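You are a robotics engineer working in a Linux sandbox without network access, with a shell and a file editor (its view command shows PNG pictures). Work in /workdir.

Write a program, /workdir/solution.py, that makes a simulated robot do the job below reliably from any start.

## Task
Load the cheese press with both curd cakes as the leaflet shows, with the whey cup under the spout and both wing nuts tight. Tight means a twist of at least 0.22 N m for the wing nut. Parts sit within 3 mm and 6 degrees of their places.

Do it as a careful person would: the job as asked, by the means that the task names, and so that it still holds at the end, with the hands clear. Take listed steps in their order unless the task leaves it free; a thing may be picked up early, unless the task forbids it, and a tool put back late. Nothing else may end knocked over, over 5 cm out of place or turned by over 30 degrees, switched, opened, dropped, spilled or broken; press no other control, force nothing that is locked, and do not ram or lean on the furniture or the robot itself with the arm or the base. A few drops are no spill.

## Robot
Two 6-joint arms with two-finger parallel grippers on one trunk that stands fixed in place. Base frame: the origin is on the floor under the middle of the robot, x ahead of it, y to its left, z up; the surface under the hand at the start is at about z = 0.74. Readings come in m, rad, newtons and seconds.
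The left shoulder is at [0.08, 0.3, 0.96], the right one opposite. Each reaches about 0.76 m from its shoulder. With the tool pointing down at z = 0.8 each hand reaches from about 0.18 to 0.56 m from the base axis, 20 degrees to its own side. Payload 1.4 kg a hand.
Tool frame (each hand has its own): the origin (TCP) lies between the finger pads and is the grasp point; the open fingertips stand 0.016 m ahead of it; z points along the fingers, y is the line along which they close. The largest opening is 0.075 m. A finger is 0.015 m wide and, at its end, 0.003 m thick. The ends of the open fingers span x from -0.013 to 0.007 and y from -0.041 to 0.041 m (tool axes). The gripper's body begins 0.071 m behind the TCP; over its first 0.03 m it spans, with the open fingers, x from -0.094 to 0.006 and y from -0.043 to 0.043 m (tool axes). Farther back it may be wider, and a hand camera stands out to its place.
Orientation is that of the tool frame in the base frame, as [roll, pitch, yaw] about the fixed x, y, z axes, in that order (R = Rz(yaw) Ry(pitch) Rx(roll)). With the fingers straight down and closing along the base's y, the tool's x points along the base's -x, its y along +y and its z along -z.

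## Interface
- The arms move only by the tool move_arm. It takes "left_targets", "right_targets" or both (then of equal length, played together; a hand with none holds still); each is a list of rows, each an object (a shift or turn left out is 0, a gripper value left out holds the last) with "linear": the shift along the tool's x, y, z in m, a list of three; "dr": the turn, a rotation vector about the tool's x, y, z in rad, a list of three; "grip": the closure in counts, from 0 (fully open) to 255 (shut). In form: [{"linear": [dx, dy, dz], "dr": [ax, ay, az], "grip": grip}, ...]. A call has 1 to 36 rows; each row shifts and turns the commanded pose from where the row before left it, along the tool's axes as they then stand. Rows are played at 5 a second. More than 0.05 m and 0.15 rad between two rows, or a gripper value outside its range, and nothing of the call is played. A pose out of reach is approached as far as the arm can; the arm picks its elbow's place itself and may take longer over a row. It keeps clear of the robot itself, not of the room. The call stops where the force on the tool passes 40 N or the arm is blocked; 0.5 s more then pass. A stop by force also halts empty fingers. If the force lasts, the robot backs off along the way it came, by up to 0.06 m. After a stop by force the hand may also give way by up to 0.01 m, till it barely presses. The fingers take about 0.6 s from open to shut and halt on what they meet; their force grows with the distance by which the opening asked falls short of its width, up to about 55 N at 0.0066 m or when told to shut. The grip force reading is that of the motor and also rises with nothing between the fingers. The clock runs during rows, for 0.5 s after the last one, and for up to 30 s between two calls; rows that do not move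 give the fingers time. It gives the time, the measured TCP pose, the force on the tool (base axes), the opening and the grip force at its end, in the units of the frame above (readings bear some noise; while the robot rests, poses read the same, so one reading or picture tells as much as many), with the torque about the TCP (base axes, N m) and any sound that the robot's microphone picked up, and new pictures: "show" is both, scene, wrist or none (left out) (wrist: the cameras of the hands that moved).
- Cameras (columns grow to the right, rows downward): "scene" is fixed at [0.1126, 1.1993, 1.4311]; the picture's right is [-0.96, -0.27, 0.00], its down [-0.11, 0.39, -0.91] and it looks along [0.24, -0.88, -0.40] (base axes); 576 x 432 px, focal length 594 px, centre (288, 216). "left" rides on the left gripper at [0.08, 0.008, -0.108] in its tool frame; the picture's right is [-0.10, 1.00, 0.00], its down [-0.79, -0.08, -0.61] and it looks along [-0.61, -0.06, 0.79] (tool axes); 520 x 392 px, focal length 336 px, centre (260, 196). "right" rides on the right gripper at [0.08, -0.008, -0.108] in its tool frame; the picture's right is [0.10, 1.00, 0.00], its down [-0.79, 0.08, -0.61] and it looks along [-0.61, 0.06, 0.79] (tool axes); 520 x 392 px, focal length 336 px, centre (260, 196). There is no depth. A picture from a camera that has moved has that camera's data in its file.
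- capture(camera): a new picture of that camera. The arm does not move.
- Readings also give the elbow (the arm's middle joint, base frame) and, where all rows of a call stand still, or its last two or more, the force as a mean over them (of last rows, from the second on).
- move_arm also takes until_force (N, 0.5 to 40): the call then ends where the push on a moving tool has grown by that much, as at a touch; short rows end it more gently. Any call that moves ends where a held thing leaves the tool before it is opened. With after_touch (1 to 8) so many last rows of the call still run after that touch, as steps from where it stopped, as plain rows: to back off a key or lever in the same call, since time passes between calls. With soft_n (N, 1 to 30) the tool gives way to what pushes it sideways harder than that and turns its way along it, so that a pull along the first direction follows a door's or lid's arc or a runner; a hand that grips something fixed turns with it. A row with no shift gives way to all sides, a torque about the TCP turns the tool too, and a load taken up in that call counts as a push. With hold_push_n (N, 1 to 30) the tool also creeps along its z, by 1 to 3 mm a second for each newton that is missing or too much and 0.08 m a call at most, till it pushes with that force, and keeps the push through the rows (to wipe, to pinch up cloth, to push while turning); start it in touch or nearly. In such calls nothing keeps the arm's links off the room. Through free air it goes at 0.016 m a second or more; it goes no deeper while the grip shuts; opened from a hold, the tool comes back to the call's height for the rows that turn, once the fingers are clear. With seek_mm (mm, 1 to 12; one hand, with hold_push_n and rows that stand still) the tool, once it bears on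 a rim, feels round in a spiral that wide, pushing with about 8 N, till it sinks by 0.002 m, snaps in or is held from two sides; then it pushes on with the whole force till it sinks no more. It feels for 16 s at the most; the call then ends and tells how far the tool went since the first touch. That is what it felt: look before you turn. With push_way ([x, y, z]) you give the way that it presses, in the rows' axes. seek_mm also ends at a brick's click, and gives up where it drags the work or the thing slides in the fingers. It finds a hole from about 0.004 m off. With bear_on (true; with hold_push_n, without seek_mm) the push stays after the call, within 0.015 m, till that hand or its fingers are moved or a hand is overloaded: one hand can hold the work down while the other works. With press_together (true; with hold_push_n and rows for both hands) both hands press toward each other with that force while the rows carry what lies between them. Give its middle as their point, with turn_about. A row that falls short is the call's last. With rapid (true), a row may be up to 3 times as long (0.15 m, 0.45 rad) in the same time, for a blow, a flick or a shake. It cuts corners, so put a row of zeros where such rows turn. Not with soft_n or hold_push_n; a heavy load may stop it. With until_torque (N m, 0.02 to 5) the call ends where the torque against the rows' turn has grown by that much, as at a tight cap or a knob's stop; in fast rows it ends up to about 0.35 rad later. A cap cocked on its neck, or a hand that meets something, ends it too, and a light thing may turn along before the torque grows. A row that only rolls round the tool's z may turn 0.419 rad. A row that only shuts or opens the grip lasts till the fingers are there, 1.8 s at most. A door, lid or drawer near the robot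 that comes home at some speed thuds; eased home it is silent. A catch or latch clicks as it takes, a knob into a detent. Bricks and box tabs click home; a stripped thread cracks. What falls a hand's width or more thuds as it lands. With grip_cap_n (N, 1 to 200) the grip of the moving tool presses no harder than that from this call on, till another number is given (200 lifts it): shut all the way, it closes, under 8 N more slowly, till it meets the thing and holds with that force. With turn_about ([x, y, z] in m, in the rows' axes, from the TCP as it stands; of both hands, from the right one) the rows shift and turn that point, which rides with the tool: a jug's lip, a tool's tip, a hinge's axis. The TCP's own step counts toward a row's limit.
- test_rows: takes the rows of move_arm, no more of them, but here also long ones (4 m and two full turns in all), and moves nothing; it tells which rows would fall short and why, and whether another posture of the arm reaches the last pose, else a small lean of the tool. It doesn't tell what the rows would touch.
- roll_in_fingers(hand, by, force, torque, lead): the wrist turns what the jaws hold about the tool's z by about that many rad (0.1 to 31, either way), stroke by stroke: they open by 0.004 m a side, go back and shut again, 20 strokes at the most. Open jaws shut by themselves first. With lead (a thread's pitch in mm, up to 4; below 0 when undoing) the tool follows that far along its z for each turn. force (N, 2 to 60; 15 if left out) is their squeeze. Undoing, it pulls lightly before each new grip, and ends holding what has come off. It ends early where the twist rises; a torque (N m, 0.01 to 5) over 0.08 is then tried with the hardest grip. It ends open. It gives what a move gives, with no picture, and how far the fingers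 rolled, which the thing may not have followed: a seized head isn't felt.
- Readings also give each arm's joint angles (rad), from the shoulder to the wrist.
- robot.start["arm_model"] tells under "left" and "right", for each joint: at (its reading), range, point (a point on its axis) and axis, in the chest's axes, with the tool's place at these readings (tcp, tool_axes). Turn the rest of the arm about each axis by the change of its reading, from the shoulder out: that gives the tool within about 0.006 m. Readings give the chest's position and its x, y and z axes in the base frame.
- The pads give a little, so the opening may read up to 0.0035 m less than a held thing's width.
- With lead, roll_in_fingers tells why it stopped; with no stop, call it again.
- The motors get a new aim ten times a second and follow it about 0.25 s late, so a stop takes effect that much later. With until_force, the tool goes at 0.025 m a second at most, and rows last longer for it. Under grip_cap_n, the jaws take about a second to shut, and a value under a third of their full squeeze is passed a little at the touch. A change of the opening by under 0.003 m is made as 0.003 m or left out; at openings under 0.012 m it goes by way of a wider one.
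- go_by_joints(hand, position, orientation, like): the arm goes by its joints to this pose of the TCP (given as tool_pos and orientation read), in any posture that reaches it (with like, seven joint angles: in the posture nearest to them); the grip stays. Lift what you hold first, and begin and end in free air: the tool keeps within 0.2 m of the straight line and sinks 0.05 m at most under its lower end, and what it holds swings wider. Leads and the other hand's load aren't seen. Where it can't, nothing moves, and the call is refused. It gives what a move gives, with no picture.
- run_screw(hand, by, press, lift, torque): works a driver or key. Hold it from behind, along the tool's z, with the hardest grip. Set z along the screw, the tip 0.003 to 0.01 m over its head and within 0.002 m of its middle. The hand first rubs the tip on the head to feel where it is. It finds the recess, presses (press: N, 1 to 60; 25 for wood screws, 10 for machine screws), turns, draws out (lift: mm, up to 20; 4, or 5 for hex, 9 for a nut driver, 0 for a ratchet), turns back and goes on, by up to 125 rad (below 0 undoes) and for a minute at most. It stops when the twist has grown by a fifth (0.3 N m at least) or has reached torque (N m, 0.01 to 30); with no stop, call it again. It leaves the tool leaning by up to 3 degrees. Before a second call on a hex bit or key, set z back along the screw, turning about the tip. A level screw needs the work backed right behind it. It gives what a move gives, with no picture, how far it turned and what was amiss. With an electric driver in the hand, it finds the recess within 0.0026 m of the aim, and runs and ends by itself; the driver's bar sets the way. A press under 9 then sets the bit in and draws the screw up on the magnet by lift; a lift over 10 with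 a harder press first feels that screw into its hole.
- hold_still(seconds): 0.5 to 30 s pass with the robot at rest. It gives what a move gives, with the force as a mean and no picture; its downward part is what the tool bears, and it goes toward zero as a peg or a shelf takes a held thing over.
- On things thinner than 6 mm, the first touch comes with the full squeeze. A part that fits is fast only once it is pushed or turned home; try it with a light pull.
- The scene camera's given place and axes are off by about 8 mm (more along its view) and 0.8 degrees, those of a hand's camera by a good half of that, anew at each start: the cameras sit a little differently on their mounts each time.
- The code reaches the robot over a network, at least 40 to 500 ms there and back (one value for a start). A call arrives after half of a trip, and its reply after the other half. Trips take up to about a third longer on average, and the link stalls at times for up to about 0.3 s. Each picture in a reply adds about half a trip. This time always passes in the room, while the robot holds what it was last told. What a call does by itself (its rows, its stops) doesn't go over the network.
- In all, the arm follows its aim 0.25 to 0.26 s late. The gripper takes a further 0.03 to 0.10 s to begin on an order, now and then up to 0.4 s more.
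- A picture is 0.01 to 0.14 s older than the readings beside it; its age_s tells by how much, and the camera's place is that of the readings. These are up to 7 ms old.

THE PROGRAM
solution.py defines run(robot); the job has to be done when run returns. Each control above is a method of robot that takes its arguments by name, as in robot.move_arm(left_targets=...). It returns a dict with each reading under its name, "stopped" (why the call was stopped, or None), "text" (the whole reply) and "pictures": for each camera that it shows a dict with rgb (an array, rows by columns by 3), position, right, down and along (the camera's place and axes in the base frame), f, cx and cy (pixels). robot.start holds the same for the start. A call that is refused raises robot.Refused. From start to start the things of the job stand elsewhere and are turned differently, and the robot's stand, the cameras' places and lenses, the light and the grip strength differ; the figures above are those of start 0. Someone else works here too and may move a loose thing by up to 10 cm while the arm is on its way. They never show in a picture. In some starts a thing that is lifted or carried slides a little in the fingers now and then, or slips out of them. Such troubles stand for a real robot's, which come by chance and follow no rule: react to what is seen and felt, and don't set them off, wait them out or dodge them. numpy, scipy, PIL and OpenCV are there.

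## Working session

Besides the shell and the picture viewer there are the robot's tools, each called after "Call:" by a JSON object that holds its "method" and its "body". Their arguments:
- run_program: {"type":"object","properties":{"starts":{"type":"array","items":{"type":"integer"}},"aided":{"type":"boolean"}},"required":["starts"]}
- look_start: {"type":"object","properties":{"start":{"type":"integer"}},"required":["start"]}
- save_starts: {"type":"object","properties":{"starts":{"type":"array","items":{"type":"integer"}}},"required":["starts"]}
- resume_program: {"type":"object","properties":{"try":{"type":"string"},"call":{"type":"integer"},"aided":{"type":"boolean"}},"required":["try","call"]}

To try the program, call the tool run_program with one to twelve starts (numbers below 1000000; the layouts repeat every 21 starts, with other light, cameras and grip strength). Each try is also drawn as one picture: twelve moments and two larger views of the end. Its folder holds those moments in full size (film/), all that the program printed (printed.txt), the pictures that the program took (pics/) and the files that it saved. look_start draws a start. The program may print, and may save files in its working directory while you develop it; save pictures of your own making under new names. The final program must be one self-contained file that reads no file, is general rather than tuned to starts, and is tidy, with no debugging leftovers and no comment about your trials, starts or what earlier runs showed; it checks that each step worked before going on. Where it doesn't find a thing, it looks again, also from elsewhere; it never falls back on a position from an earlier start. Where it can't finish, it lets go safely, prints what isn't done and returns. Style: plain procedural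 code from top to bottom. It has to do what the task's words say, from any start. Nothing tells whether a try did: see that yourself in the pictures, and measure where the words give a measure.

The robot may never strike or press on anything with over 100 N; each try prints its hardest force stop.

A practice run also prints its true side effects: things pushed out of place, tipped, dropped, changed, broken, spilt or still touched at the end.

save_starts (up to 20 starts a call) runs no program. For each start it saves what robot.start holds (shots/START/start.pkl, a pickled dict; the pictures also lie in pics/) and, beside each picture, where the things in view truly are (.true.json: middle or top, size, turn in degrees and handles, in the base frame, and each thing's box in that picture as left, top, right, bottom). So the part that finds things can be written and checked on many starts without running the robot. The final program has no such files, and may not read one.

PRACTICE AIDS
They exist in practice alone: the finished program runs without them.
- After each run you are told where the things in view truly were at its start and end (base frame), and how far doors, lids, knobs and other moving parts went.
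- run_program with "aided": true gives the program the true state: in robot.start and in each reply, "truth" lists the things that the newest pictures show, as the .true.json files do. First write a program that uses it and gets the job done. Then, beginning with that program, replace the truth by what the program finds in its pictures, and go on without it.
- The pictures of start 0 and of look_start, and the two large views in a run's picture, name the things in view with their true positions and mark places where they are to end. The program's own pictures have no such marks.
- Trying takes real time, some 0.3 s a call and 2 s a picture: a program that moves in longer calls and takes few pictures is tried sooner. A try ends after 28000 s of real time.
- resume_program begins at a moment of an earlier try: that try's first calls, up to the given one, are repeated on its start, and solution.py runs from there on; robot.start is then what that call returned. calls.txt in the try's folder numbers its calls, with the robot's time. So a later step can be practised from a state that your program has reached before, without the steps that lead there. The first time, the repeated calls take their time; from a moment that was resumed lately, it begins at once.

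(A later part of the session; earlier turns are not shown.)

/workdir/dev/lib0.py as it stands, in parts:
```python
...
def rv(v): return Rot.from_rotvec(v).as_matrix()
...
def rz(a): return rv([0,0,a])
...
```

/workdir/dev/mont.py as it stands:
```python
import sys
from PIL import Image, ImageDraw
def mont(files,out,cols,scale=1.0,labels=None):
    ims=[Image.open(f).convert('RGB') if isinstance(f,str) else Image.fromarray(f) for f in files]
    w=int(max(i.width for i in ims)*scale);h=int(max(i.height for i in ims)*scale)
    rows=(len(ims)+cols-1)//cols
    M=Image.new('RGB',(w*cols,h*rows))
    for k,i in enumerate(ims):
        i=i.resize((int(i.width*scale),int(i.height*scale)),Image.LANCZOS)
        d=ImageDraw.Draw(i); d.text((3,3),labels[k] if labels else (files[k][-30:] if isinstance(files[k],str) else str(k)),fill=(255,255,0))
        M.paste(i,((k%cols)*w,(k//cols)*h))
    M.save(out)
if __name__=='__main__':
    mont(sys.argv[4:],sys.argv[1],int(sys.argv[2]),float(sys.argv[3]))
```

```bash
cd /workdir; cat runs/006_start0/printed.txt
```

```text
start 1.6 cmd [0. 0. 0. 0. 0. 0.] meas [-8.8 16.7 37.4 23.4 23.3 21.3] j [-8.9 18.1 35.8 25.2 25.  21.7] dp [-13.8   7.9 -20.9]
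hold 5.5 cmd [0. 0. 0. 0. 0. 0.] meas [-7.9 17.  34.3 17.6 20.2 16.6] j [-7.9 18.1 33.8 18.2 20.  16.7] dp [-11.7   7.  -19.6]
hold 9.2 cmd [0. 0. 0. 0. 0. 0.] meas [-6.7 16.9 31.7 17.2 20.3 16.2] j [-7.9 18.1 31.8 18.2 20.  16.7] dp [-11.    6.5 -18.7]
hold 12.9 cmd [0. 0. 0. 0. 0. 0.] meas [-6.4 17.8 28.4 18.5 20.3 16.5] j [-7.9 16.1 30.8 18.2 20.  16.7] dp [-10.5   6.3 -18.1]
dither2 18.6 cmd [0. 0. 0. 0. 0. 0.] meas [-0.1  0.6 12.5 -0.7 -0.8 -0.2] j [-0.9  0.1 12.8 -1.8 -1.  -0.3] dp [-2.8  0.2 -4.4]
dither2 24.4 cmd [0. 0. 0. 0. 0. 0.] meas [ 1.2  1.5  6.5  1.3 -0.6  1.3] j [ 1.1  2.1  5.8  2.2 -0.   0.7] dp [-1.9 -0.5 -2.9]
dither2 30.1 cmd [0. 0. 0. 0. 0. 0.] meas [ 3.9  1.8 -0.9  1.1  0.4  0.9] j [4.1 2.1 0.8 0.2 2.  0.7] dp [-0.2 -1.6 -0.5]
dither2 35.8 cmd [0. 0. 0. 0. 0. 0.] meas [ 2.3 -1.8 11.6  1.2  1.3  3.7] j [ 1.1 -1.9  9.8  2.2 -0.   2.7] dp [-3.2 -0.6 -3.3]
dither1 42.9 cmd [0. 0. 0. 0. 0. 0.] meas [-2.  -8.1  7.2  4.9  0.4  1.7] j [-1.9 -8.9  7.8  4.2 -0.   0.7] dp [-2.9  1.1  0.4]
dither1 50.0 cmd [0. 0. 0. 0. 0. 0.] meas [ 1.9 -1.2  7.5  0.4  2.4  3.9] j [1.1 0.1 5.8 2.2 2.  4.7] dp [-2.  -0.4 -2.1]
dither1 57.3 cmd [0. 0. 0. 0. 0. 0.] meas [-1.  -2.5  9.2  3.2  1.4  1. ] j [-0.9 -1.9  9.8  2.2 -0.   0.7] dp [-2.9  0.9 -2.4]
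dither1 64.5 cmd [0. 0. 0. 0. 0. 0.] meas [ 0.4  1.2 -3.6  8.2  1.4  1. ] j [-0.9  0.1 -3.2  7.2 -0.   0.7] dp [-1.   0.1  0. ]
dither1step 72.0 cmd [2. 2. 2. 2. 2. 2.] meas [7.5 1.6 2.4 8.4 5.2 6.3] j [6.1 2.1 3.8 7.2 4.  6.7] dp [-2.8 -2.3 -2.2]
dither1step 79.5 cmd [4. 4. 4. 4. 4. 4.] meas [ 1.9  0.5 15.7  3.5  4.1  5.1] j [ 1.1  0.1 16.8  4.2  6.   4.7] dp [-4.6  0.1 -5.8]
dither1step 86.9 cmd [6. 6. 6. 6. 6. 6.] meas [ 2.8  7.3 10.8  9.5  5.4  4.2] j [ 3.1  9.1  9.8 11.2  4.   2.7] dp [-4.7 -0.  -7.4]
dither1step 94.2 cmd [8. 8. 8. 8. 8. 8.] meas [ 9.8 10.   4.4 12.6  8.9 10.4] j [10.1 11.1  3.8 12.2 11.  11.7] dp [-4.2 -2.7 -6.6]
dither1step 101.5 cmd [10. 10. 10. 10. 10. 10.] meas [ 8.9  8.7 13.  14.5  8.4  9.6] j [10.1  9.1 12.8 16.2  9.   9.7] dp [-6.7 -2.1 -9.1]
dither1step 108.9 cmd [12. 12. 12. 12. 12. 12.] meas [11.9  2.5 22.   9.7  9.1 11.6] j [11.1  4.1 21.8 11.2  9.  11.7] dp [-8.  -3.2 -9.2]
dither1step 116.2 cmd [14. 14. 14. 14. 14. 14.] meas [18.4  7.1 33.8  6.3 15.8 18.7] j [18.1  7.1 33.8  7.2 14.  18.7] dp [-10.4  -4.8 -14.7]
dither1step 123.5 cmd [16. 16. 16. 16. 16. 16.] meas [16.  11.7 28.  12.4 16.4 17.9] j [15.1 11.1 28.8 11.2 16.  16.7] dp [-10.2  -3.7 -15.1]
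slowup 126.7 cmd [ 9. 24. 18. 21. 19. 14.] meas [  0.7  -2.3  14.6 -14.9  -2.5  -0.4] j [ -0.9  -2.9  14.8 -14.8  -5.   -2.3] dp [-0.2 -0.7 -2.7]
slowup 129.8 cmd [ 9. 24. 18. 21. 19. 14.] meas [ -1.4  -7.5  20.9 -17.9  -3.9  -3.8] j [ -1.9  -6.9  19.8 -16.8  -3.   -4.3] dp [-1.   0.2 -2.5]
slowup 133.0 cmd [ 9. 24. 18. 21. 19. 14.] meas [  1.   -7.2  15.7 -14.5  -6.1  -1.6] j [  1.1  -6.9  14.8 -13.8  -5.   -0.3] dp [-0.7 -1.3 -1.1]
creep 133.9 cmd [10. 25. 19. 22. 20. 15.] meas [  1.1  -8.1  19.5 -12.8  -3.6   0.6] j [ 1.1 -6.9 16.8 -9.8 -1.   0.7] dp [-2.  -0.9 -2.2]
creep 134.8 cmd [11. 26. 20. 23. 21. 16.] meas [ 2.  -4.9 23.3 -9.7  2.7  3.7] j [ 1.1 -4.9 24.8 -9.8  2.   2.7] dp [-3.5 -0.2 -5.1]
creep 135.8 cmd [12. 27. 21. 24. 22. 17.] meas [  2.2  -4.2  24.9 -10.1   3.2   3.7] j [ 3.1 -2.9 24.8 -9.8  4.   4.7] dp [-3.8 -0.2 -5.9]
creep 136.7 cmd [13. 28. 22. 25. 23. 18.] meas [ 3.  -1.2 25.  -9.8  2.1  4. ] j [ 3.1 -1.9 24.8 -9.8  4.   4.7] dp [-3.9 -0.7 -7.1]
creep 137.6 cmd [14. 29. 23. 26. 24. 19.] meas [  3.   -1.6  25.8 -10.3   2.1   4. ] j [ 3.1 -1.9 24.8 -9.8  4.   4.7] dp [-4.  -0.7 -7.2]
creep 138.6 cmd [15. 30. 24. 27. 25. 20.] meas [ 7.1 -0.6 26.1 -8.2  5.8  5.5] j [ 6.1  0.1 24.8 -8.8  6.   4.7] dp [-4.7 -1.8 -7.9]
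creep 139.6 cmd [16. 31. 25. 28. 26. 21.] meas [ 9.3 -0.3 26.2 -7.8  7.1  5.6] j [ 8.1  0.1 24.8 -8.8  7.   4.7] dp [-4.9 -2.5 -8.1]
creep 140.5 cmd [17. 32. 26. 29. 27. 22.] meas [ 9.  -0.4 30.9 -8.3  6.7 11.8] j [ 8.1  0.1 30.8 -8.8  7.   9.7] dp [-6.  -2.6 -9.6]
creep 141.4 cmd [18. 33. 27. 30. 28. 23.] meas [10.5  5.1 30.8 -4.6  7.9 10.6] j [10.1  5.1 30.8 -4.8  7.   9.7] dp [ -6.8  -2.9 -12. ]
creep 142.4 cmd [19. 34. 28. 31. 29. 24.] meas [11.2  5.2 30.6 -3.7  8.4 11.1] j [11.1  5.1 30.8 -4.8  9.   9.7] dp [ -7.   -3.1 -12.1]
creep 143.3 cmd [20. 35. 29. 32. 30. 25.] meas [14.6 10.7 30.1 -1.4 13.8 16.1] j [15.1 11.1 30.8 -2.8 13.  14.7] dp [ -7.5  -3.8 -14.3]
creep 144.2 cmd [21. 36. 30. 33. 31. 26.] meas [15.2  9.9 31.9 -2.6 15.  18.3] j [15.1 11.1 31.8 -1.8 14.  16.7] dp [ -7.7  -3.9 -14.5]
creep 145.2 cmd [22. 37. 31. 34. 32. 27.] meas [14.8 10.7 36.  -2.2 13.6 17.5] j [15.1 11.1 35.8 -1.8 14.  16.7] dp [ -8.8  -3.8 -16.2]
creep 146.1 cmd [23. 38. 32. 35. 33. 28.] meas [15.1 11.6 35.  -1.1 13.9 17.7] j [15.1 11.1 37.8 -1.8 14.  16.7] dp [ -8.8  -3.9 -16.3]
creep 147.0 cmd [24. 39. 33. 36. 34. 29.] meas [17.7 10.9 38.2  3.5 14.4 17.6] j [18.1 12.1 35.8  5.2 14.  16.7] dp [-10.8  -4.7 -17.4]
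slowdown 150.0 cmd [ -9. -24. -18. -21. -19. -14.] meas [ 0.  -4.1  9.7 -3.3  3.9  4.4] j [-0.9 -2.9  5.8  0.2  2.   2.7] dp [-1.6  0.6 -1.4]
slowdown 153.1 cmd [ -9. -24. -18. -21. -19. -14.] meas [ 2.5 -5.3 12.2 -7.2  1.5  5.1] j [ 3.1 -4.9 12.8 -8.8  2.   4.7] dp [-1.5 -0.9 -1.4]
slowdown 156.2 cmd [ -9. -24. -18. -21. -19. -14.] meas [ 7.9 -4.5 17.1 -2.8  8.2  7. ] j [ 8.1 -2.9 17.8 -4.8  9.   7.7] dp [-3.8 -1.9 -3.8]
pulse 157.5 cmd [0. 0. 0. 0. 0. 0.] meas [ 9.  -2.8 18.6 -4.8  6.9  7.8] j [10.1 -1.9 17.8 -2.8  9.   7.7] dp [-3.8 -2.6 -4.8]
pulse 158.8 cmd [0. 0. 0. 0. 0. 0.] meas [ 8.4 -2.  17.7 -4.   8.8  8.9] j [ 8.1 -1.9 17.8 -2.8  9.   7.7] dp [-3.7 -2.1 -4.9]
pulse 160.1 cmd [0. 0. 0. 0. 0. 0.] meas [ 6.8 -0.3 16.4 -3.   7.   7.4] j [ 8.1 -1.9 16.8 -2.8  9.   7.7] dp [-3.5 -1.7 -5.2]
pulse 161.4 cmd [0. 0. 0. 0. 0. 0.] meas [ 6.8 -0.2 17.9 -4.6  7.   7.4] j [ 8.1  0.1 16.8 -2.8  9.   7.7] dp [-3.5 -1.7 -5.6]
pulse 162.8 cmd [0. 0. 0. 0. 0. 0.] meas [ 7.8  1.7 17.9 -4.7  7.9  8.1] j [ 8.1  2.1 16.8 -2.8  9.   7.7] dp [-3.5 -2.  -6.4]
pulse 164.1 cmd [0. 0. 0. 0. 0. 0.] meas [ 8.1  1.3 22.4 -3.8  8.9  9.6] j [ 8.1  2.1 21.8 -2.8  9.   7.7] dp [-4.8 -1.9 -7.8]
pulse 165.5 cmd [0. 0. 0. 0. 0. 0.] meas [12.   3.7 23.1 -4.9  8.7 15.4] j [11.1  4.1 21.8 -2.8  9.  14.7] dp [-5.  -3.8 -8.9]
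pulse 166.9 cmd [0. 0. 0. 0. 0. 0.] meas [11.8  3.2 23.3 -4.6  8.5 15.2] j [11.1  4.1 21.8 -2.8  9.  14.7] dp [-5.1 -3.7 -8.8]
pulse 168.2 cmd [0. 0. 0. 0. 0. 0.] meas [10.7  3.4 22.1 -0.5  8.5 15.6] j [10.1  4.1 21.8  0.2  7.  14.7] dp [-5.7 -3.2 -8.8]
pulse 169.5 cmd [0. 0. 0. 0. 0. 0.] meas [10.9  3.6 21.6  1.8  8.9 15.7] j [10.1  4.1 21.8  2.2  9.  14.7] dp [-6.1 -3.2 -8.9]
pulse 170.8 cmd [0. 0. 0. 0. 0. 0.] meas [10.7  4.  21.9  1.1  8.8 15.4] j [10.1  4.1 21.8  2.2  9.  14.7] dp [-6.  -3.1 -9.1]
```

```bash
cd /workdir; cat > dev/edge.py <<'E'
from lib0 import *
import cv2, json
from scipy.ndimage import map_coordinates
F=335.6
def T(R=np.eye(3),p=(0,0,0)):
    M=np.eye(4);M[:3,:3]=R;M[:3,3]=p;return M
def inv(M): return T(M[:3,:3].T,-M[:3,:3].T@M[:3,3])
def app(M,P): return P@M[:3,:3].T+M[:3,3]
def campose(c):
    U,_,V=np.linalg.svd(np.array([c['right'],c['down'],c['along']]).T); return T(U@V,c['position'])
def proj(X,f=F,c=(259.5,195.5)): return f*X[:,:2]/X[:,2:]+c
def box(x0,x1,y0,y1,z0,z1,e='tsb'): return ('b',np.array([x0,y0,z0]),np.array([x1,y1,z1]),e)
def tube(x,y,ri,ro,z0,z1,e='tsbi'): return ('t',np.array([x,y,ri,ro,z0,z1]),None,e)
def outline(solids,eye,step=0.004):
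    P=[];D=[];I=[]
    def line(a,b,k):
        n=max(1,int(np.linalg.norm(b-a)/step+0.37));s=(np.arange(n)+.5)/n
        P.append(a+s[:,None]*(b-a));D.append(np.tile((b-a)/np.linalg.norm(b-a),(n,1)));I.append(np.full(n,k))
    def circ(x,y,r,z,k):
        n=max(10,int(2*np.pi*r/step+0.37));a=np.arange(n)*2*np.pi/n
        P.append(np.c_[x+r*np.cos(a),y+r*np.sin(a),np.full(n,z)]);D.append(np.c_[-np.sin(a),np.cos(a),0*a]);I.append(np.full(n,k))
    for k,(kind,a,b,e) in enumerate(solids):
        if kind=='b':
            c=[(a[0],a[1]),(b[0],a[1]),(b[0],b[1]),(a[0],b[1])]
            for i in range(4):
                if 't' in e: line(np.r_[c[i],b[2]],np.r_[c[i-1],b[2]],k)
                if 'b' in e: line(np.r_[c[i],a[2]],np.r_[c[i-1],a[2]],k)
                if 's' in e: line(np.r_[c[i],a[2]],np.r_[c[i],b[2]],k)
        else:
            x,y,ri,ro,z0,z1=a
            if 't' in e: circ(x,y,ro,z1,k)
            if 'b' in e: circ(x,y,ro,z0,k)
            if ri>0 and 'i' in e: circ(x,y,ri,z1,k)
            if ri>0 and 'f' in e: circ(x,y,ri,z0,k)
            d=eye[:2]-(x,y);L=np.hypot(*d)
            if 's' in e:
                for sg in (1,-1):
                    t=np.arctan2(d[1],d[0])+sg*np.arccos(min(1,ro/L));u=(x+ro*np.cos(t),y+ro*np.sin(t))
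                    line(np.r_[u,z0],np.r_[u,z1],k)
    return np.vstack(P),np.vstack(D),np.concatenate(I)
def hidden(solids,P,eye,eps=0.0004,grow=0.0):
    d=eye-P;L=np.linalg.norm(d,axis=1);d=d/L[:,None];d=np.where(np.abs(d)<1e-9,1e-9,d)
    out=np.zeros(len(P),bool)
    for kind,a,b,e in solids:
        if kind=='b':
            t0=(a-grow-P)/d;t1=(b+grow-P)/d
            out|=np.minimum(np.maximum(t0,t1).min(1),L)-np.maximum(np.minimum(t0,t1).max(1),0)>eps
        else:
            x,y,ri,ro,z0,z1=a
            t0=(z0-grow-P[:,2])/d[:,2];t1=(z1+grow-P[:,2])/d[:,2]
            lo=np.maximum(np.minimum(t0,t1),0);hi=np.minimum(np.maximum(t0,t1),L)
            o=P[:,:2]-(x,y);A=(d[:,:2]**2).sum(1);B=(o*d[:,:2]).sum(1)/A;C=(o**2).sum(1)
            def inside(r):
                w=np.sqrt(np.maximum(B*B-(C-r*r)/A,0));return np.maximum(np.minimum(hi,-B+w)-np.maximum(lo,-B-w),0)
            out|=inside(ro+grow-1e-5)-(inside(max(ri-grow,0)+1e-5) if ri>0 else 0)>eps
    return out
def profile(img,uv,n,W,ds=0.5):
    s=np.arange(-W-1,W+1.01,ds);t=np.c_[-n[:,1],n[:,0]]
    acc=0
    for k in (-1.5,0,1.5):
        xy=(uv[:,None]+s[None,:,None]*n[:,None]+k*t[:,None]).astype(np.float32)
        acc=acc+cv2.remap(img,xy[...,0],xy[...,1],cv2.INTER_CUBIC,borderMode=cv2.BORDER_REPLICATE)
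    acc/=3
    g=np.linalg.norm(acc[:,2:]-acc[:,:-2],axis=2)/(2*ds)
    return s[1:-1],g
def find_edges(img,uv,n,W,sigma,floor=3.0):
    s,g=profile(img,uv,n,W)
    pk=(g[:,1:-1]>=g[:,:-2])&(g[:,1:-1]>g[:,2:])&(g[:,1:-1]>floor)
    sc=np.where(pk,g[:,1:-1]/(g[:,1:-1]+15)*np.exp(-.5*(s[1:-1]/sigma)**2),0)
    k=sc.argmax(1)+1;i=np.arange(len(g))
    a,b,c=g[i,k-1],g[i,k],g[i,k+1]
    off=s[k]+0.5*0.5*(a-c)/np.minimum(a-2*b+c,-1e-6)
    ok=sc.max(1)>0
    return np.where(ok,off,0),np.where(ok,b/(b+15),0)
def prep(rgb): return cv2.GaussianBlur(rgb.astype(np.float32),(0,0),0.6)
def draw(rgb,sets,s=3,box=None):
    im=cv2.resize(np.ascontiguousarray(rgb),None,fx=s,fy=s,interpolation=cv2.INTER_CUBIC)
    for uv,col in sets:
        for u,v in uv:
            if abs(u)<2000 and abs(v)<2000: cv2.circle(im,(int(((u+.5)*s-.5)*16),int(((v+.5)*s-.5)*16)),16,col,-1,cv2.LINE_AA,4)
    return im if box is None else im[box[1]*s:box[3]*s,box[0]*s:box[2]*s]
def save(im,f): cv2.imwrite(f,im[...,::-1])
E
cat > dev/shapes.py <<'E'
from edge import *
V=dict(bx=.057,by=.1236,bz=.0629,bt=.0192,sx0=-.1238,sx1=.0607,sy=.1342,sz=.0084,rody=.1,top=.2108,rodr=.004,ringx=-.0899,ringz=.0154,ri=.026,ro=.032,p1x=.0492,p1y=.0549,p2x=.0278,p2y=.0873,pz=.0096,pr=.0025,wr=.009,
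 m_ro=.0295,m_ri=.0275,m_h=.07,m_f=.003,c_ro=.0245,c_ri=.0225,c_h=.044,f_r=.026,f_t=.01,f_sr=.011,f_h=.054,b_l=.12,b_w=.016,b_h=.016,b_hy=.1,b_hr=.0055,
 n_x=.0425,n_y=.083,n_h=.018,n_t=.0016,n_f=.002,n_sl=.035,n_sw=.011,n_sh=.012,n_ry=.039,n_ri=.031,n_ro=.034,n_rh=.005,bd_l=.085,bd_w=.045,bd_h=.012,k_r=.0255,k_h=.045)
def shapes(v):
    S={}
    S['press']=[box(v['sx0'],v['sx1'],-v['sy'],v['sy'],0,v['sz'],'tb'),box(-v['bx'],v['bx'],-v['by'],v['by'],v['bz']-v['bt'],v['bz']),
        tube(v['ringx'],0,v['ri'],v['ro'],v['sz'],v['ringz'],'tbif')]
    for s in (1,-1):
        S['press']+=[tube(0,s*v['rody'],0,v['rodr'],v['bz'],v['top'],'ts'),tube(0,s*v['rody'],0,v['wr'],v['bz'],v['bz']+.001,'t'),box(-.05,.05,s*.1-.015,s*.1+.015,v['sz'],v['bz']-v['bt'],'')]
        for a in (1,-1):
            S['press']+=[tube(a*v['p1x'],s*v['p1y'],0,v['pr'],v['bz'],v['bz']+v['pz']-.002,'sb'),tube(a*v['p2x'],s*v['p2y'],0,v['pr'],v['bz'],v['bz']+v['pz']-.002,'sb')]
    S['cheese mould']=[tube(0,0,v['m_ri'],v['m_ro'],0,v['m_h']),tube(0,0,0,v['m_ri'],0,v['m_f'],'t')]
    S['whey cup']=[tube(0,0,v['c_ri'],v['c_ro'],0,v['c_h']),tube(0,0,0,v['c_ri'],0,.003,'')]
    S['wooden follower']=[tube(0,0,0,v['f_r'],0,v['f_t']),tube(0,0,0,v['f_sr'],v['f_t'],v['f_h'])]
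    S['pressure bar']=[box(-v['b_l'],v['b_l'],-v['b_w'],v['b_w'],0,v['b_h'])]+[tube(s*v['b_hy'],0,0,v['b_hr'],v['b_h']-1e-5,v['b_h'],'t') for s in (1,-1)]
    S['curd board']=[box(-v['bd_l'],v['bd_l'],-v['bd_w'],v['bd_w'],0,v['bd_h'])]
    S['curd cake']=[tube(0,0,0,v['k_r'],0,v['k_h'],'s')]
    x,y,h,t,sw=v['n_x'],v['n_y'],v['n_h'],v['n_t'],v['n_sw']
    S['whey pan']=[box(-x,x,-y,y,0,v['n_f'],'b'),box(x-t,x,-y,y,0,h,'t'),box(-x,x,y-t,y,0,h,'t'),box(-x,x,-y,-y+t,0,h,'t'),box(-x,-x+t,sw,y,0,h,'t'),box(-x,-x+t,-y,-sw,0,h,'t'),
        box(-x-v['n_sl'],-x,-sw,sw,0,v['n_f'],'b'),box(-x-v['n_sl'],-x,sw-t,sw,0,v['n_sh'],'t'),box(-x-v['n_sl'],-x,-sw,-sw+t,0,v['n_sh'],'t')]+[tube(0,s*v['n_ry'],v['n_ri'],v['n_ro'],v['n_f'],v['n_rh'],'ti') for s in (1,-1)]
    return S
E
cat > dev/ba1.py <<'E'
from shapes import *
import sys
from scipy.optimize import least_squares
from mont import mont
L=pickle.load(open('/workdir/runs/004_start0/log.pkl','rb'))
objs=[dict(name='press',x=np.array([.528,.0007,-.0336]),z=0.74,t=None)]
for t in L['start']['truth']:
    if t['name'] in shapes(V):
        x=np.array([*t['centre'][:2],np.radians(t['yaw'])])
        if t['name']=='whey pan': x[2]+=np.pi/2; x[:2]+=0.0175*np.array([np.cos(x[2]),np.sin(x[2])])
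        objs.append(dict(name=t['name'],x=x.copy(),z=t['foot_top_z'][0],t=x.copy()))
views=[]
for e in [dict(h=h,d=L['start']) for h in ('left','right')]+L['log']:
    h=e['h'];c=e['d']['pictures'][h]
    views.append(dict(h=h,rgb=c['rgb'],img=prep(c['rgb']),C0=campose(c),q=np.array(e['d'][h+'_joint angles'])[J],d=np.zeros(6),e=e))
mask={}
for h in ('left','right'):
    mx=np.sort(np.array([w['rgb'].max(2) for w in views if w['h']==h]),0)[-2]
    m=cv2.morphologyEx((mx<105).astype(np.uint8),cv2.MORPH_OPEN,np.ones((3,3)));m[:135]=0
    m=cv2.morphologyEx(m,cv2.MORPH_CLOSE,np.ones((15,15)));m[330:]=1
    mask[h]=cv2.dilate(m,np.ones((9,9)))>0
def pose(o,x=None):
    x=o['x'] if x is None else x
    return T(rz(x[2]),[x[0],x[1],o['z']])
def cam(w,d=None):
    d=w['d'] if d is None else d
    return T(rv(d[3:])@w['C0'][:3,:3],w['C0'][:3,3]+d[:3])
def samples(w,S,step=0.005):
    C=cam(w);out=[]
    for i,o in enumerate(objs):
        M=pose(o);eye=app(inv(M),C[:3,3]);P,D,_=outline(S[o['name']],eye,step)
        Pw=app(M,P);X=app(inv(C),Pw);ok=X[:,2]>.05
        uv=proj(X);ok&=(uv>4).all(1)&(uv<(515,387)).all(1)
        if not ok.any(): continue
        ok[ok]&=~mask[w['h']][uv[ok,1].astype(int),uv[ok,0].astype(int)]
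        for o2 in objs:
            M2=inv(pose(o2));ok[ok]&=~hidden(S[o2['name']],app(M2,Pw[ok]),app(M2,C[:3,3]),grow=0 if o2 is o or o['name']=='curd cake' else .001)
        t=proj(app(inv(C)@M,P+1e-4*D))-uv;t/=np.linalg.norm(t,axis=1)[:,None]
        if ok.any(): out.append((i,np.flatnonzero(ok),uv[ok],np.c_[-t[ok,1],t[ok,0]],P[ok]))
    return out
def fitcam(w,S,sched):
    for W,sig in sched:
        sm=samples(w,S);P=np.vstack([app(pose(objs[s[0]]),s[4]) for s in sm]);uv=np.vstack([s[2] for s in sm]);n=np.vstack([s[3] for s in sm])
        off,wt=find_edges(w['img'],uv,n,W,sig);tg=(uv*n).sum(1)+off
        f=lambda d:np.r_[wt*((proj(app(inv(cam(w,d)),P))*n).sum(1)-tg)/(sig/4),d[:3]/.006,d[3:]/.05]
        w['d']=least_squares(f,w['d'],loss='cauchy',x_scale=[.01]*3+[.03]*3).x
    return np.mean(np.abs(off[wt>0])<1)
def coarse(w,S):
    best=None
    sm=samples(w,S);P=np.vstack([app(pose(objs[s[0]]),s[4]) for s in sm]);n=np.vstack([s[3] for s in sm])
    im=cv2.GaussianBlur(w['img'],(0,0),1.5);gx=cv2.Sobel(im,-1,1,0)/8;gy=cv2.Sobel(im,-1,0,1)/8
    R0=w['C0'][:3,:3]
    for a in np.arange(-.1,.1,.007):
      for b in np.arange(-.1,.1,.007):
        for c in np.arange(-.06,.061,.02):
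            d=np.r_[0,0,0,R0@[a,b,c]];uv=np.clip(np.round(proj(app(inv(cam(w,d)),P))),0,(519,391)).astype(int)
            g=np.linalg.norm(gx[uv[:,1],uv[:,0]]*n[:,:1]+gy[uv[:,1],uv[:,0]]*n[:,1:],axis=1);s=np.mean(g/(g+8))
            if best is None or s>best[0]: best=(s,d)
    w['d']=best[1]
if __name__=='__main__':
    S=shapes(V);ims=[]
    for w in views:
        coarse(w,S);g=fitcam(w,S,[(10,6),(8,4),(6,3),(4,2),(3,1.5)])
        print(w['h'],w['q'],w['d'][:3]*1e3,np.degrees(w['d'][3:]),round(g,2))
        ims.append(draw(w['rgb'],[(s[2],(255,0,0)) for s in samples(w,S)],2))
    pickle.dump([w['d'] for w in views],open('d1.pkl','wb'))
    mont(ims,'m.png',6,0.31)
E
cd dev; time python3 ba1.py
```

```text
left [-0.002  0.464  1.641  1.021  1.585 -0.016] [ 2.6185 -3.6738 -8.244 ] [-0.7641 -1.0259  2.7485] 0.68
right [ 0.005  0.463  1.639  1.026  1.581 -0.012] [ 2.0565 -0.3245  0.8686] [ 1.2991  0.0856 -1.0033] 0.58
left [-0.002  0.098  1.669  1.176  1.583 -0.012] [ 3.8141 -5.8785 -7.4344] [-0.4821 -1.4161  1.9863] 0.71
left [0.791 0.466 1.297 1.084 1.847 0.735] [ 1.4309  1.9491 -8.6284] [-1.2836  0.7109  0.8621] 0.71
left [0.749 0.187 1.792 0.621 1.838 0.382] [ 1.7721  0.8715 -2.2343] [-1.5299  1.5037  0.1521] 0.73
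left [ 0.571 -0.099  2.204  0.244  1.567 -0.01 ] [ 3.6361 -0.2016  2.366 ] [-1.6002  1.9761 -0.5182] 0.68
left [ 0.148  0.232  1.778  0.616  0.901 -0.855] [-0.3711 -8.071   0.9203] [-1.1204  1.6684 -0.2299] 0.7
left [ 0.548  0.024  1.785  0.883  1.531 -0.059] [ 1.846  -0.2033 -0.3691] [-1.2699  1.5795  0.2956] 0.73
left [0.059 0.325 1.292 1.386 1.559 0.04 ] [ 5.4938 -4.953   0.0387] [-0.6074 -0.1667  1.3183] 0.73
left [0.161 0.354 1.484 1.129 1.703 0.742] [ 5.2747  0.6747 -8.1356] [-1.9242 -1.3432  2.6949] 0.72
left [-0.059  0.351  1.531  1.058  1.452 -0.637] [ 5.3927  1.1018 -5.2647] [-1.3724 -0.3574  0.9878] 0.7
left [-0.005  0.641  1.25   1.047  1.552 -0.014] [ 5.6163 -5.0303  3.6757] [ 0.2963 -0.0044  1.2694] 0.68
left [-0.003  0.482  1.452  1.276  1.553 -0.01 ] [ 1.5638 -7.2893 -9.487 ] [ 0.1975 -1.4711  2.7319] 0.7
left [-0.297  0.541  1.319  1.269  1.559 -0.009] [  1.4169  -3.7751 -14.7105] [-1.8211 -1.9852  3.8161] 0.71
left [-0.164  0.206  1.721  1.241  1.557 -0.134] [  2.7254  -8.4839 -11.7745] [-0.3723 -1.261   3.7102] 0.65
right [ 0.005  0.131  1.637  1.197  1.58  -0.009] [-1.2259  0.33    7.8142] [-0.0755  0.5081  0.4212] 0.59
right [0.805 0.464 1.29  1.072 1.852 0.749] [-8.8289  5.8107 -7.2189] [ 0.5858 -0.9777 -2.2701] 0.72
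right [0.752 0.19  1.789 0.627 1.843 0.386] [-11.9412   9.4137  -4.6374] [ 0.2173 -0.3074 -2.2461] 0.7
right [ 0.565 -0.099  2.201  0.246  1.562 -0.012] [-12.5622   9.1103  -7.0025] [ 0.4246 -0.086  -1.9672] 0.74
right [ 0.148  0.229  1.782  0.62   0.901 -0.855] [-11.3489   1.6914   0.6311] [-0.0677  0.4926 -1.1261] 0.71
right [ 0.557  0.026  1.785  0.888  1.529 -0.052] [-26.0811  15.687   -7.02  ] [-0.1583 -1.0828 -3.1551] 0.7
right [0.07  0.323 1.286 1.391 1.56  0.054] [-13.0282   0.2242   2.1094] [ 0.3104 -1.2627  0.4515] 0.62
right [0.166 0.356 1.485 1.126 1.703 0.744] [-0.2114 -0.5641  3.6692] [ 1.0612 -0.6208 -1.3204] 0.8
right [-0.065  0.353  1.531  1.065  1.452 -0.639] [-3.5655  3.4518  0.3933] [ 0.4469  0.1205 -1.0976] 0.64
right [-0.005  0.646  1.244  1.049  1.55  -0.014] [4.7046 1.2762 3.0011] [ 1.249   1.4691 -1.5914] 0.81
right [-0.007  0.48   1.464  1.272  1.553 -0.01 ] [-1.9894 -2.66   -3.9768] [ 1.5283 -1.1484 -1.0897] 0.6
right [-0.297  0.539  1.319  1.264  1.56  -0.009] [ 1.8982 12.5478  2.2301] [-0.8492 -0.0133 -1.4053] 0.88
right [-0.168  0.209  1.717  1.234  1.557 -0.141] [ 0.1732 -1.3993 -0.621 ] [ 1.3488 -0.2691 -1.7207] 0.68
real	0m30.067s
user	0m29.418s
sys	0m0.536s
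```

View /workdir/dev/m.png

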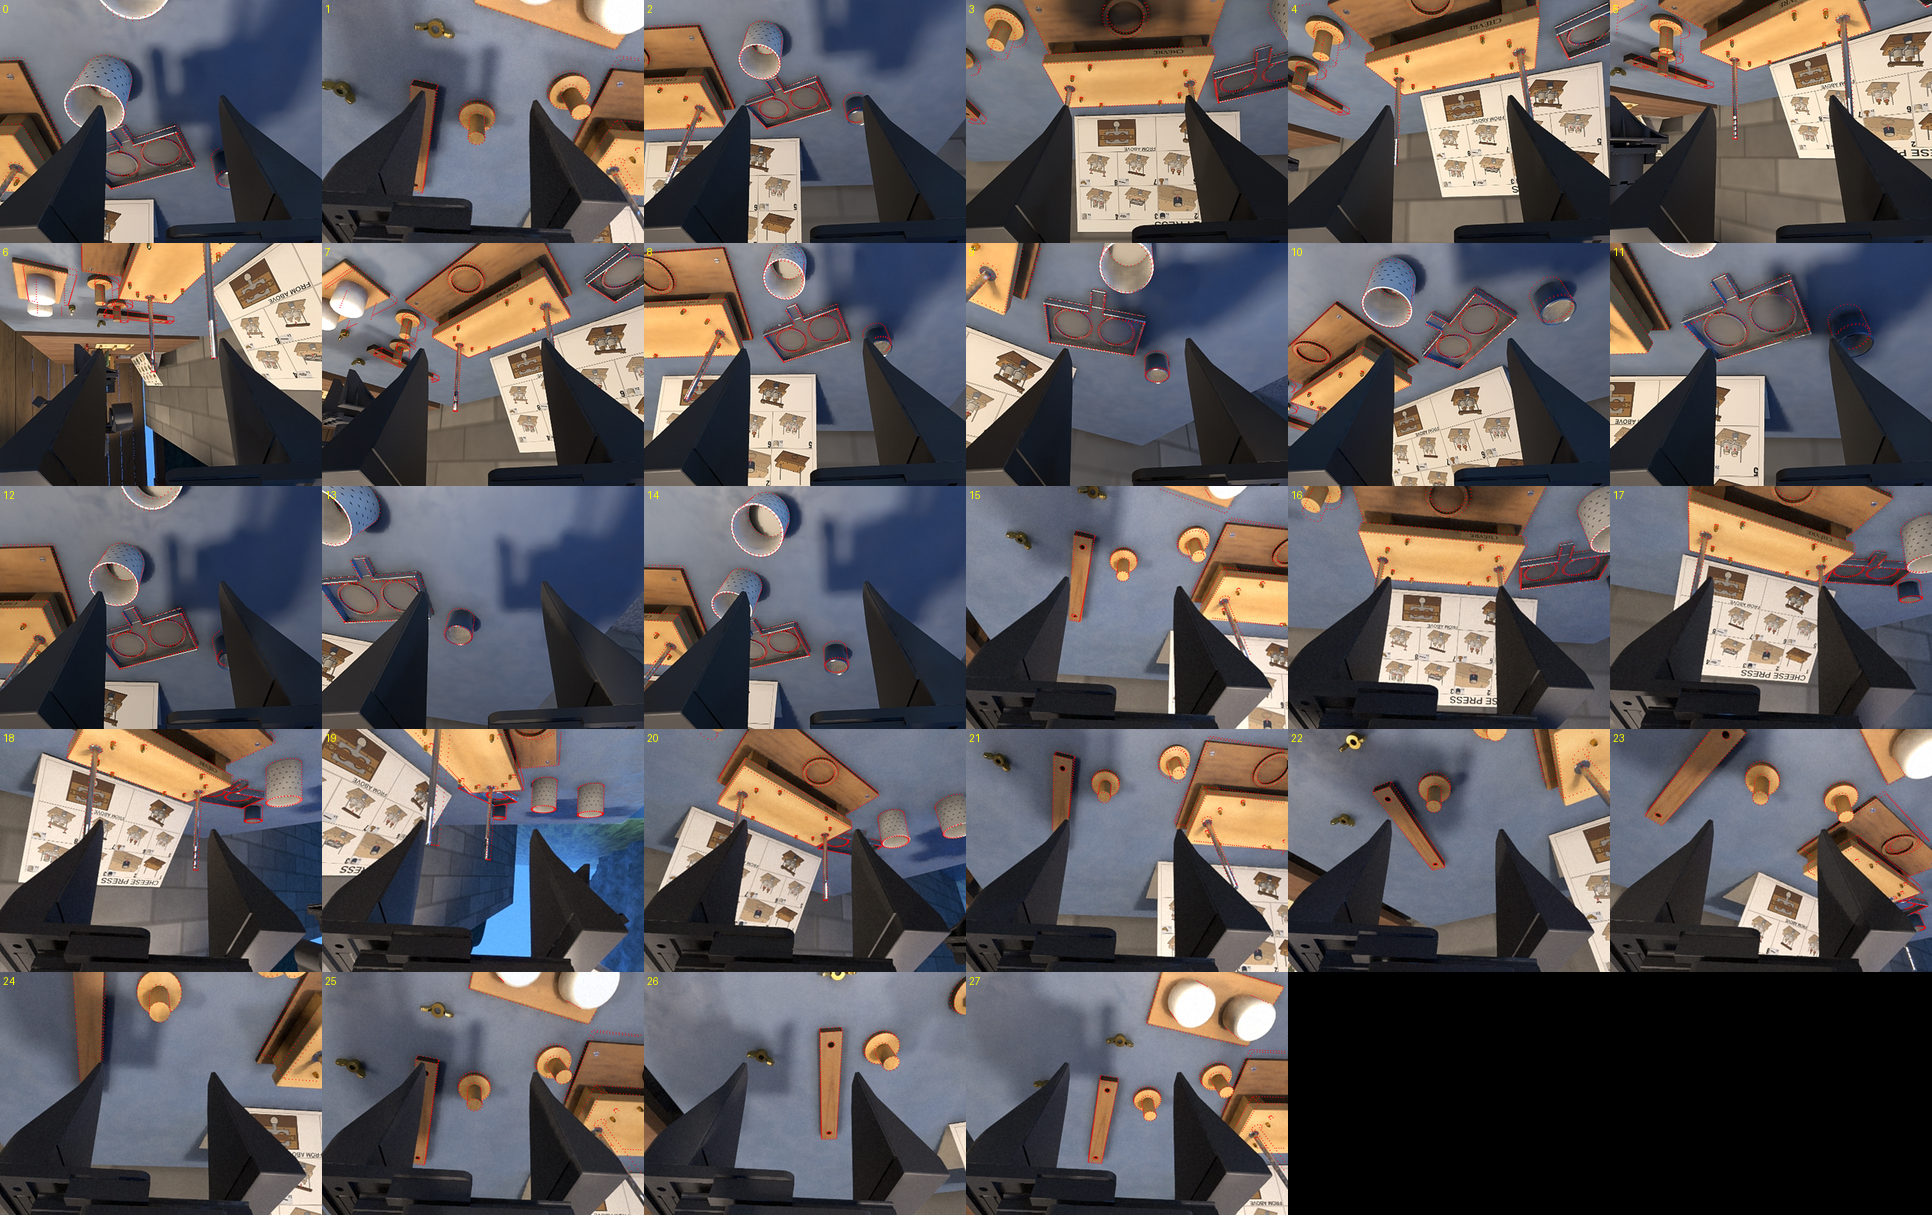

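```bash
cd /workdir/dev; cat > ba2.py <<'E'
from ba1 import *
def gba(keys,sched,step=0.005,fobj=True):
    for W,sig in sched:
        S=shapes(V);nk=len(keys);no=3*len(objs);N=nk+no+6*len(views)
        Sk=[shapes({**V,k:V[k]+1e-6}) for k in keys]
        Js=[];rs=[];ws=[];tags=[]
        for vi,w in enumerate(views):
            C=cam(w)
            for i,idx,uv,n,P in samples(w,S,step):
                o=objs[i];M=pose(o);eye=app(inv(M),C[:3,3])
                off,wt=find_edges(w['img'],uv,n,W,sig)
                Jm=np.zeros((len(P),N));f=lambda C,M,P:((proj(app(inv(C)@M,P))-uv)*n).sum(1)/1e-6
                for a in range(6): Jm[:,nk+no+6*vi+a]=f(cam(w,w['d']+1e-6*np.eye(6)[a]),M,P)
                for a in range(3): Jm[:,nk+3*i+a]=f(C,pose(o,o['x']+1e-6*np.eye(3)[a]),P)
                for a in range(nk):
                    if repr(Sk[a][o['name']][0][1].tolist())!=repr(S[o['name']][0][1].tolist()) or any((x[1]!=y[1]).any() or (x[2] is not None and (x[2]!=y[2]).any()) for x,y in zip(Sk[a][o['name']],S[o['name']])):
                        P2=outline(Sk[a][o['name']],eye,step)[0]
                        if len(P2)==len(outline(S[o['name']],eye,step)[0]): Jm[:,a]=f(C,M,P2[idx])
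                Js.append(Jm);rs.append(off);ws.append(wt)
        Jm=np.vstack(Js);r=np.concatenate(rs);wt=np.concatenate(ws)
        pw=np.zeros(N);pr=np.zeros(N);pw[:nk]=1/.002
        for i,o in enumerate(objs):
            if o['t'] is not None: pw[nk+3*i:][:3]=[1/.0002,1/.0002,1/.004];pr[nk+3*i:][:3]=o['t']-o['x']
            else: pw[nk+3*i:][:3]=1
        for vi,w in enumerate(views): pw[nk+no+6*vi:][:6]=[1/.02]*3+[1/.1]*3;pr[nk+no+6*vi:][:6]=-w['d']
        x=np.zeros(N)
        for it in range(6):
            e=r-Jm@x;c=max(sig/4,0.35);ww=wt**2/(1+(e/c)**2)/c**2
            H=(Jm.T*ww)@Jm+np.diag(pw**2);x=np.linalg.solve(H,(Jm.T*ww)@r+pw**2*pr)
        for a,k in enumerate(keys): V[k]+=x[a]
        for i,o in enumerate(objs): o['x']+=x[nk+3*i:][:3]
        for vi,w in enumerate(views): w['d']=w['d']+x[nk+no+6*vi:][:6]
        print(W,'inl',np.mean(np.abs(r[wt>0])<.7).round(3),objs[0]['x'],flush=True)
if __name__=='__main__':
    objs[0]['x']+=[.009,.008,0]
    S=shapes(V)
    for w in views: coarse(w,S);fitcam(w,S,[(10,6),(8,4),(6,3)])
    gba([],[(10,6),(10,6),(8,5),(8,4),(6,3),(6,3)])
    keys=[k for k in V if k not in('b_l','b_w','b_h','bd_l','bd_w','bd_h','m_h','c_h','f_h','k_h','n_f')]
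    gba(keys,[(6,3),(6,3),(4,2),(4,2),(4,2),(3,1.5),(3,1.5),(3,1.2),(3,1.2)])
    print({k:round(float(v),4) for k,v in V.items()})
    for o in objs: print(o['name'],o['x'],None if o['t'] is None else (o['x']-o['t'])*1e3)
    S=shapes(V);ims=[]
    for w in views:
        print(w['h'],w['q'],w['d'][:3]*1e3,np.degrees(w['d'][3:]))
        ims.append(draw(w['rgb'],[(s[2],(255,0,0)) for s in samples(w,S)],2))
    pickle.dump((V,objs,[w['d'] for w in views]),open('d2.pkl','wb'))
    mont([ims[i][:480] for i in (3,7,11,20,22,27)],'m.png',2,0.9)
E
time python3 ba2.py
```

```text
10 inl 0.391 [ 0.538   0.0047 -0.0112]
10 inl 0.482 [ 0.538   0.0026 -0.0062]
8 inl 0.522 [ 0.538   0.0012 -0.0042]
8 inl 0.562 [ 0.5378  0.0005 -0.0024]
6 inl 0.608 [ 0.5377  0.0002 -0.0018]
6 inl 0.627 [ 0.5377  0.0001 -0.0017]
6 inl 0.629 [ 0.5387 -0.0003 -0.0012]
6 inl 0.79 [ 0.5388 -0.0003 -0.0011]
4 inl 0.819 [ 0.5388 -0.0003 -0.001 ]
4 inl 0.824 [ 0.5389 -0.0003 -0.001 ]
4 inl 0.828 [ 0.5389 -0.0003 -0.0009]
3 inl 0.841 [ 0.5389 -0.0003 -0.0008]
3 inl 0.843 [ 0.5389 -0.0003 -0.0008]
3 inl 0.848 [ 0.5389 -0.0003 -0.0008]
3 inl 0.849 [ 0.5389 -0.0003 -0.0008]
{'bx': 0.0582, 'by': 0.125, 'bz': 0.0601, 'bt': 0.0186, 'sx0': -0.1245, 'sx1': 0.0618, 'sy': 0.1347, 'sz': 0.0085, 'rody': 0.1003, 'top': 0.2082, 'rodr': 0.0038, 'ringx': -0.0896, 'ringz': 0.0145, 'ri': 0.0255, 'ro': 0.0309, 'p1x': 0.0487, 'p1y': 0.0552, 'p2x': 0.0271, 'p2y': 0.0876, 'pz': 0.0096, 'pr': 0.002, 'wr': 0.0084, 'm_ro': 0.0296, 'm_ri': 0.028, 'm_h': 0.07, 'm_f': 0.0019, 'c_ro': 0.0216, 'c_ri': 0.0215, 'c_h': 0.044, 'f_r': 0.0257, 'f_t': 0.0114, 'f_sr': 0.0107, 'f_h': 0.054, 'b_l': 0.12, 'b_w': 0.016, 'b_h': 0.016, 'b_hy': 0.1, 'b_hr': 0.0043, 'n_x': 0.0422, 'n_y': 0.0815, 'n_h': 0.0168, 'n_t': 0.0, 'n_f': 0.002, 'n_sl': 0.0304,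 'n_sw': 0.0105, 'n_sh': 0.0106, 'n_ry': 0.04, 'n_ri': 0.0305, 'n_ro': 0.0334, 'n_rh': 0.0049, 'bd_l': 0.085, 'bd_w': 0.045, 'bd_h': 0.012, 'k_r': 0.0254, 'k_h': 0.045}
press [ 0.5389 -0.0003 -0.0008] None
whey pan [0.5933 0.2563 0.3518] [-2.1631  0.3296  2.7061]
cheese mould [ 0.3316  0.2877 -2.1293] [0.5668 0.7045 0.    ]
curd cake [ 0.337  -0.1793 -1.7628] [-0.029  -0.2888 -0.    ]
wooden follower [ 0.4502 -0.1785 -1.0996] [ 0.1565 -0.4592 -0.    ]
cheese mould [ 0.4427  0.2344 -1.5359] [ 0.7313  0.4247 -0.    ]
curd cake [ 0.321  -0.2621 -1.7628] [ 0.0318 -0.0814  0.    ]
wooden follower [ 0.5044 -0.2973 -1.3963] [ 0.3675 -0.2742  0.    ]
pressure bar [ 0.5764 -0.3887 -0.1538] [ 0.3987 -0.7128  3.3015]
whey cup [ 0.6057  0.4033 -1.117 ] [0.7291 0.2935 0.    ]
curd board [ 0.3282 -0.2199 -1.7616] [-0.7967  0.0639  1.2103]
left [-0.002  0.464  1.641  1.021  1.585 -0.016] [  5.6681  -2.1847 -10.9417] [-1.531  -0.6526  3.2857]
right [ 0.005  0.463  1.639  1.026  1.581 -0.012] [0.1972 4.7294 0.3885] [ 0.0305 -0.2811 -1.1601]
left [-0.002  0.098  1.669  1.176  1.583 -0.012] [  8.6352  -2.6975 -12.2869] [-1.8993 -1.0467  2.8015]
left [0.791 0.466 1.297 1.084 1.847 0.735] [ 8.2698 -3.5868 -8.6329] [-1.9279  0.6604  2.5525]
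left [0.749 0.187 1.792 0.621 1.838 0.382] [ 6.5625 -5.8082 -7.1473] [-2.0359  0.8878  1.811 ]
left [ 0.571 -0.099  2.204  0.244  1.567 -0.01 ] [ 6.079  -7.6888 -4.4119] [-2.1335  1.289   1.3218]
left [ 0.148  0.232  1.778  0.616  0.901 -0.855] [-1.6846 -8.5424 -3.9274] [-1.7044  1.2972  1.7531]
left [ 0.548  0.024  1.785  0.883  1.531 -0.059] [ 3.915  -6.6489 -8.8704] [-1.9948  0.8654  2.0973]
left [0.059 0.325 1.292 1.386 1.559 0.04 ] [  6.0484  -3.5385 -10.7392] [-2.0278 -0.6896  2.701 ]
left [0.161 0.354 1.484 1.129 1.703 0.742] [ 9.8118  2.741  -6.8818] [-2.3062 -0.6177  2.8959]
left [-0.059  0.351  1.531  1.058  1.452 -0.637] [  2.9066  -6.1815 -11.4334] [-1.7828 -0.4865  2.8741]
left [-0.005  0.641  1.25   1.047  1.552 -0.014] [ 10.0238   0.7145 -10.0347] [-2.6013 -0.0166  2.7102]
left [-0.003  0.482  1.452  1.276  1.553 -0.01 ] [  5.5307  -2.2546 -12.7647] [-1.4518 -0.909   3.4396]
left [-0.297  0.541  1.319  1.269  1.559 -0.009] [  6.4222  -1.4912 -12.2015] [-1.7104 -1.2267  3.1263]
left [-0.164  0.206  1.721  1.241  1.557 -0.134] [  5.8185  -2.7419 -12.5627] [-1.5904 -0.6811  3.9735]
right [ 0.005  0.131  1.637  1.197  1.58  -0.009] [-0.2755  4.4694 -0.9568] [ 0.1754 -0.278  -0.962 ]
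right [0.805 0.464 1.29  1.072 1.852 0.749] [-1.435   3.8002 -1.8302] [-0.2416 -0.4078 -1.0225]
right [0.752 0.19  1.789 0.627 1.843 0.386] [-2.8465  1.7891 -2.039 ] [-0.0995 -0.0336 -0.784 ]
right [ 0.565 -0.099  2.201  0.246  1.562 -0.012] [-1.9517 -0.5525 -2.8162] [ 0.2049  0.3824 -0.4838]
right [ 0.148  0.229  1.782  0.62   0.901 -0.855] [-6.5767 -0.858  -1.1392] [ 0.1215  0.761  -0.7539]
right [ 0.557  0.026  1.785  0.888  1.529 -0.052] [-3.253   1.1444 -2.2174] [ 0.0465  0.1174 -0.7949]
right [0.07  0.323 1.286 1.391 1.56  0.054] [-1.8262  3.8981 -0.7342] [ 0.3381 -0.35   -1.0301]
right [0.166 0.356 1.485 1.126 1.703 0.744] [2.1524 1.7239 1.155 ] [ 0.2756 -0.3813 -1.2058]
right [-0.065  0.353  1.531  1.065  1.452 -0.639] [-3.8398  4.968   0.6122] [ 0.1334  0.0496 -1.2249]
right [-0.005  0.646  1.244  1.049  1.55  -0.014] [ 3.1624 10.3111 -0.8585] [-1.1316  0.5984 -1.392 ]
right [-0.007  0.48   1.464  1.272  1.553 -0.01 ] [ 1.1149  4.247  -1.0524] [ 0.0455 -0.4948 -1.2135]
right [-0.297  0.539  1.319  1.264  1.56  -0.009] [1.8899 6.4603 1.8802] [ 0.0838 -0.0913 -1.2134]
right [-0.168  0.209  1.717  1.234  1.557 -0.141] [1.5406 5.025  1.0751] [ 0.1386 -0.0823 -1.8414]
real	1m5.174s
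user	1m8.699s
sys	0m1.219s
```

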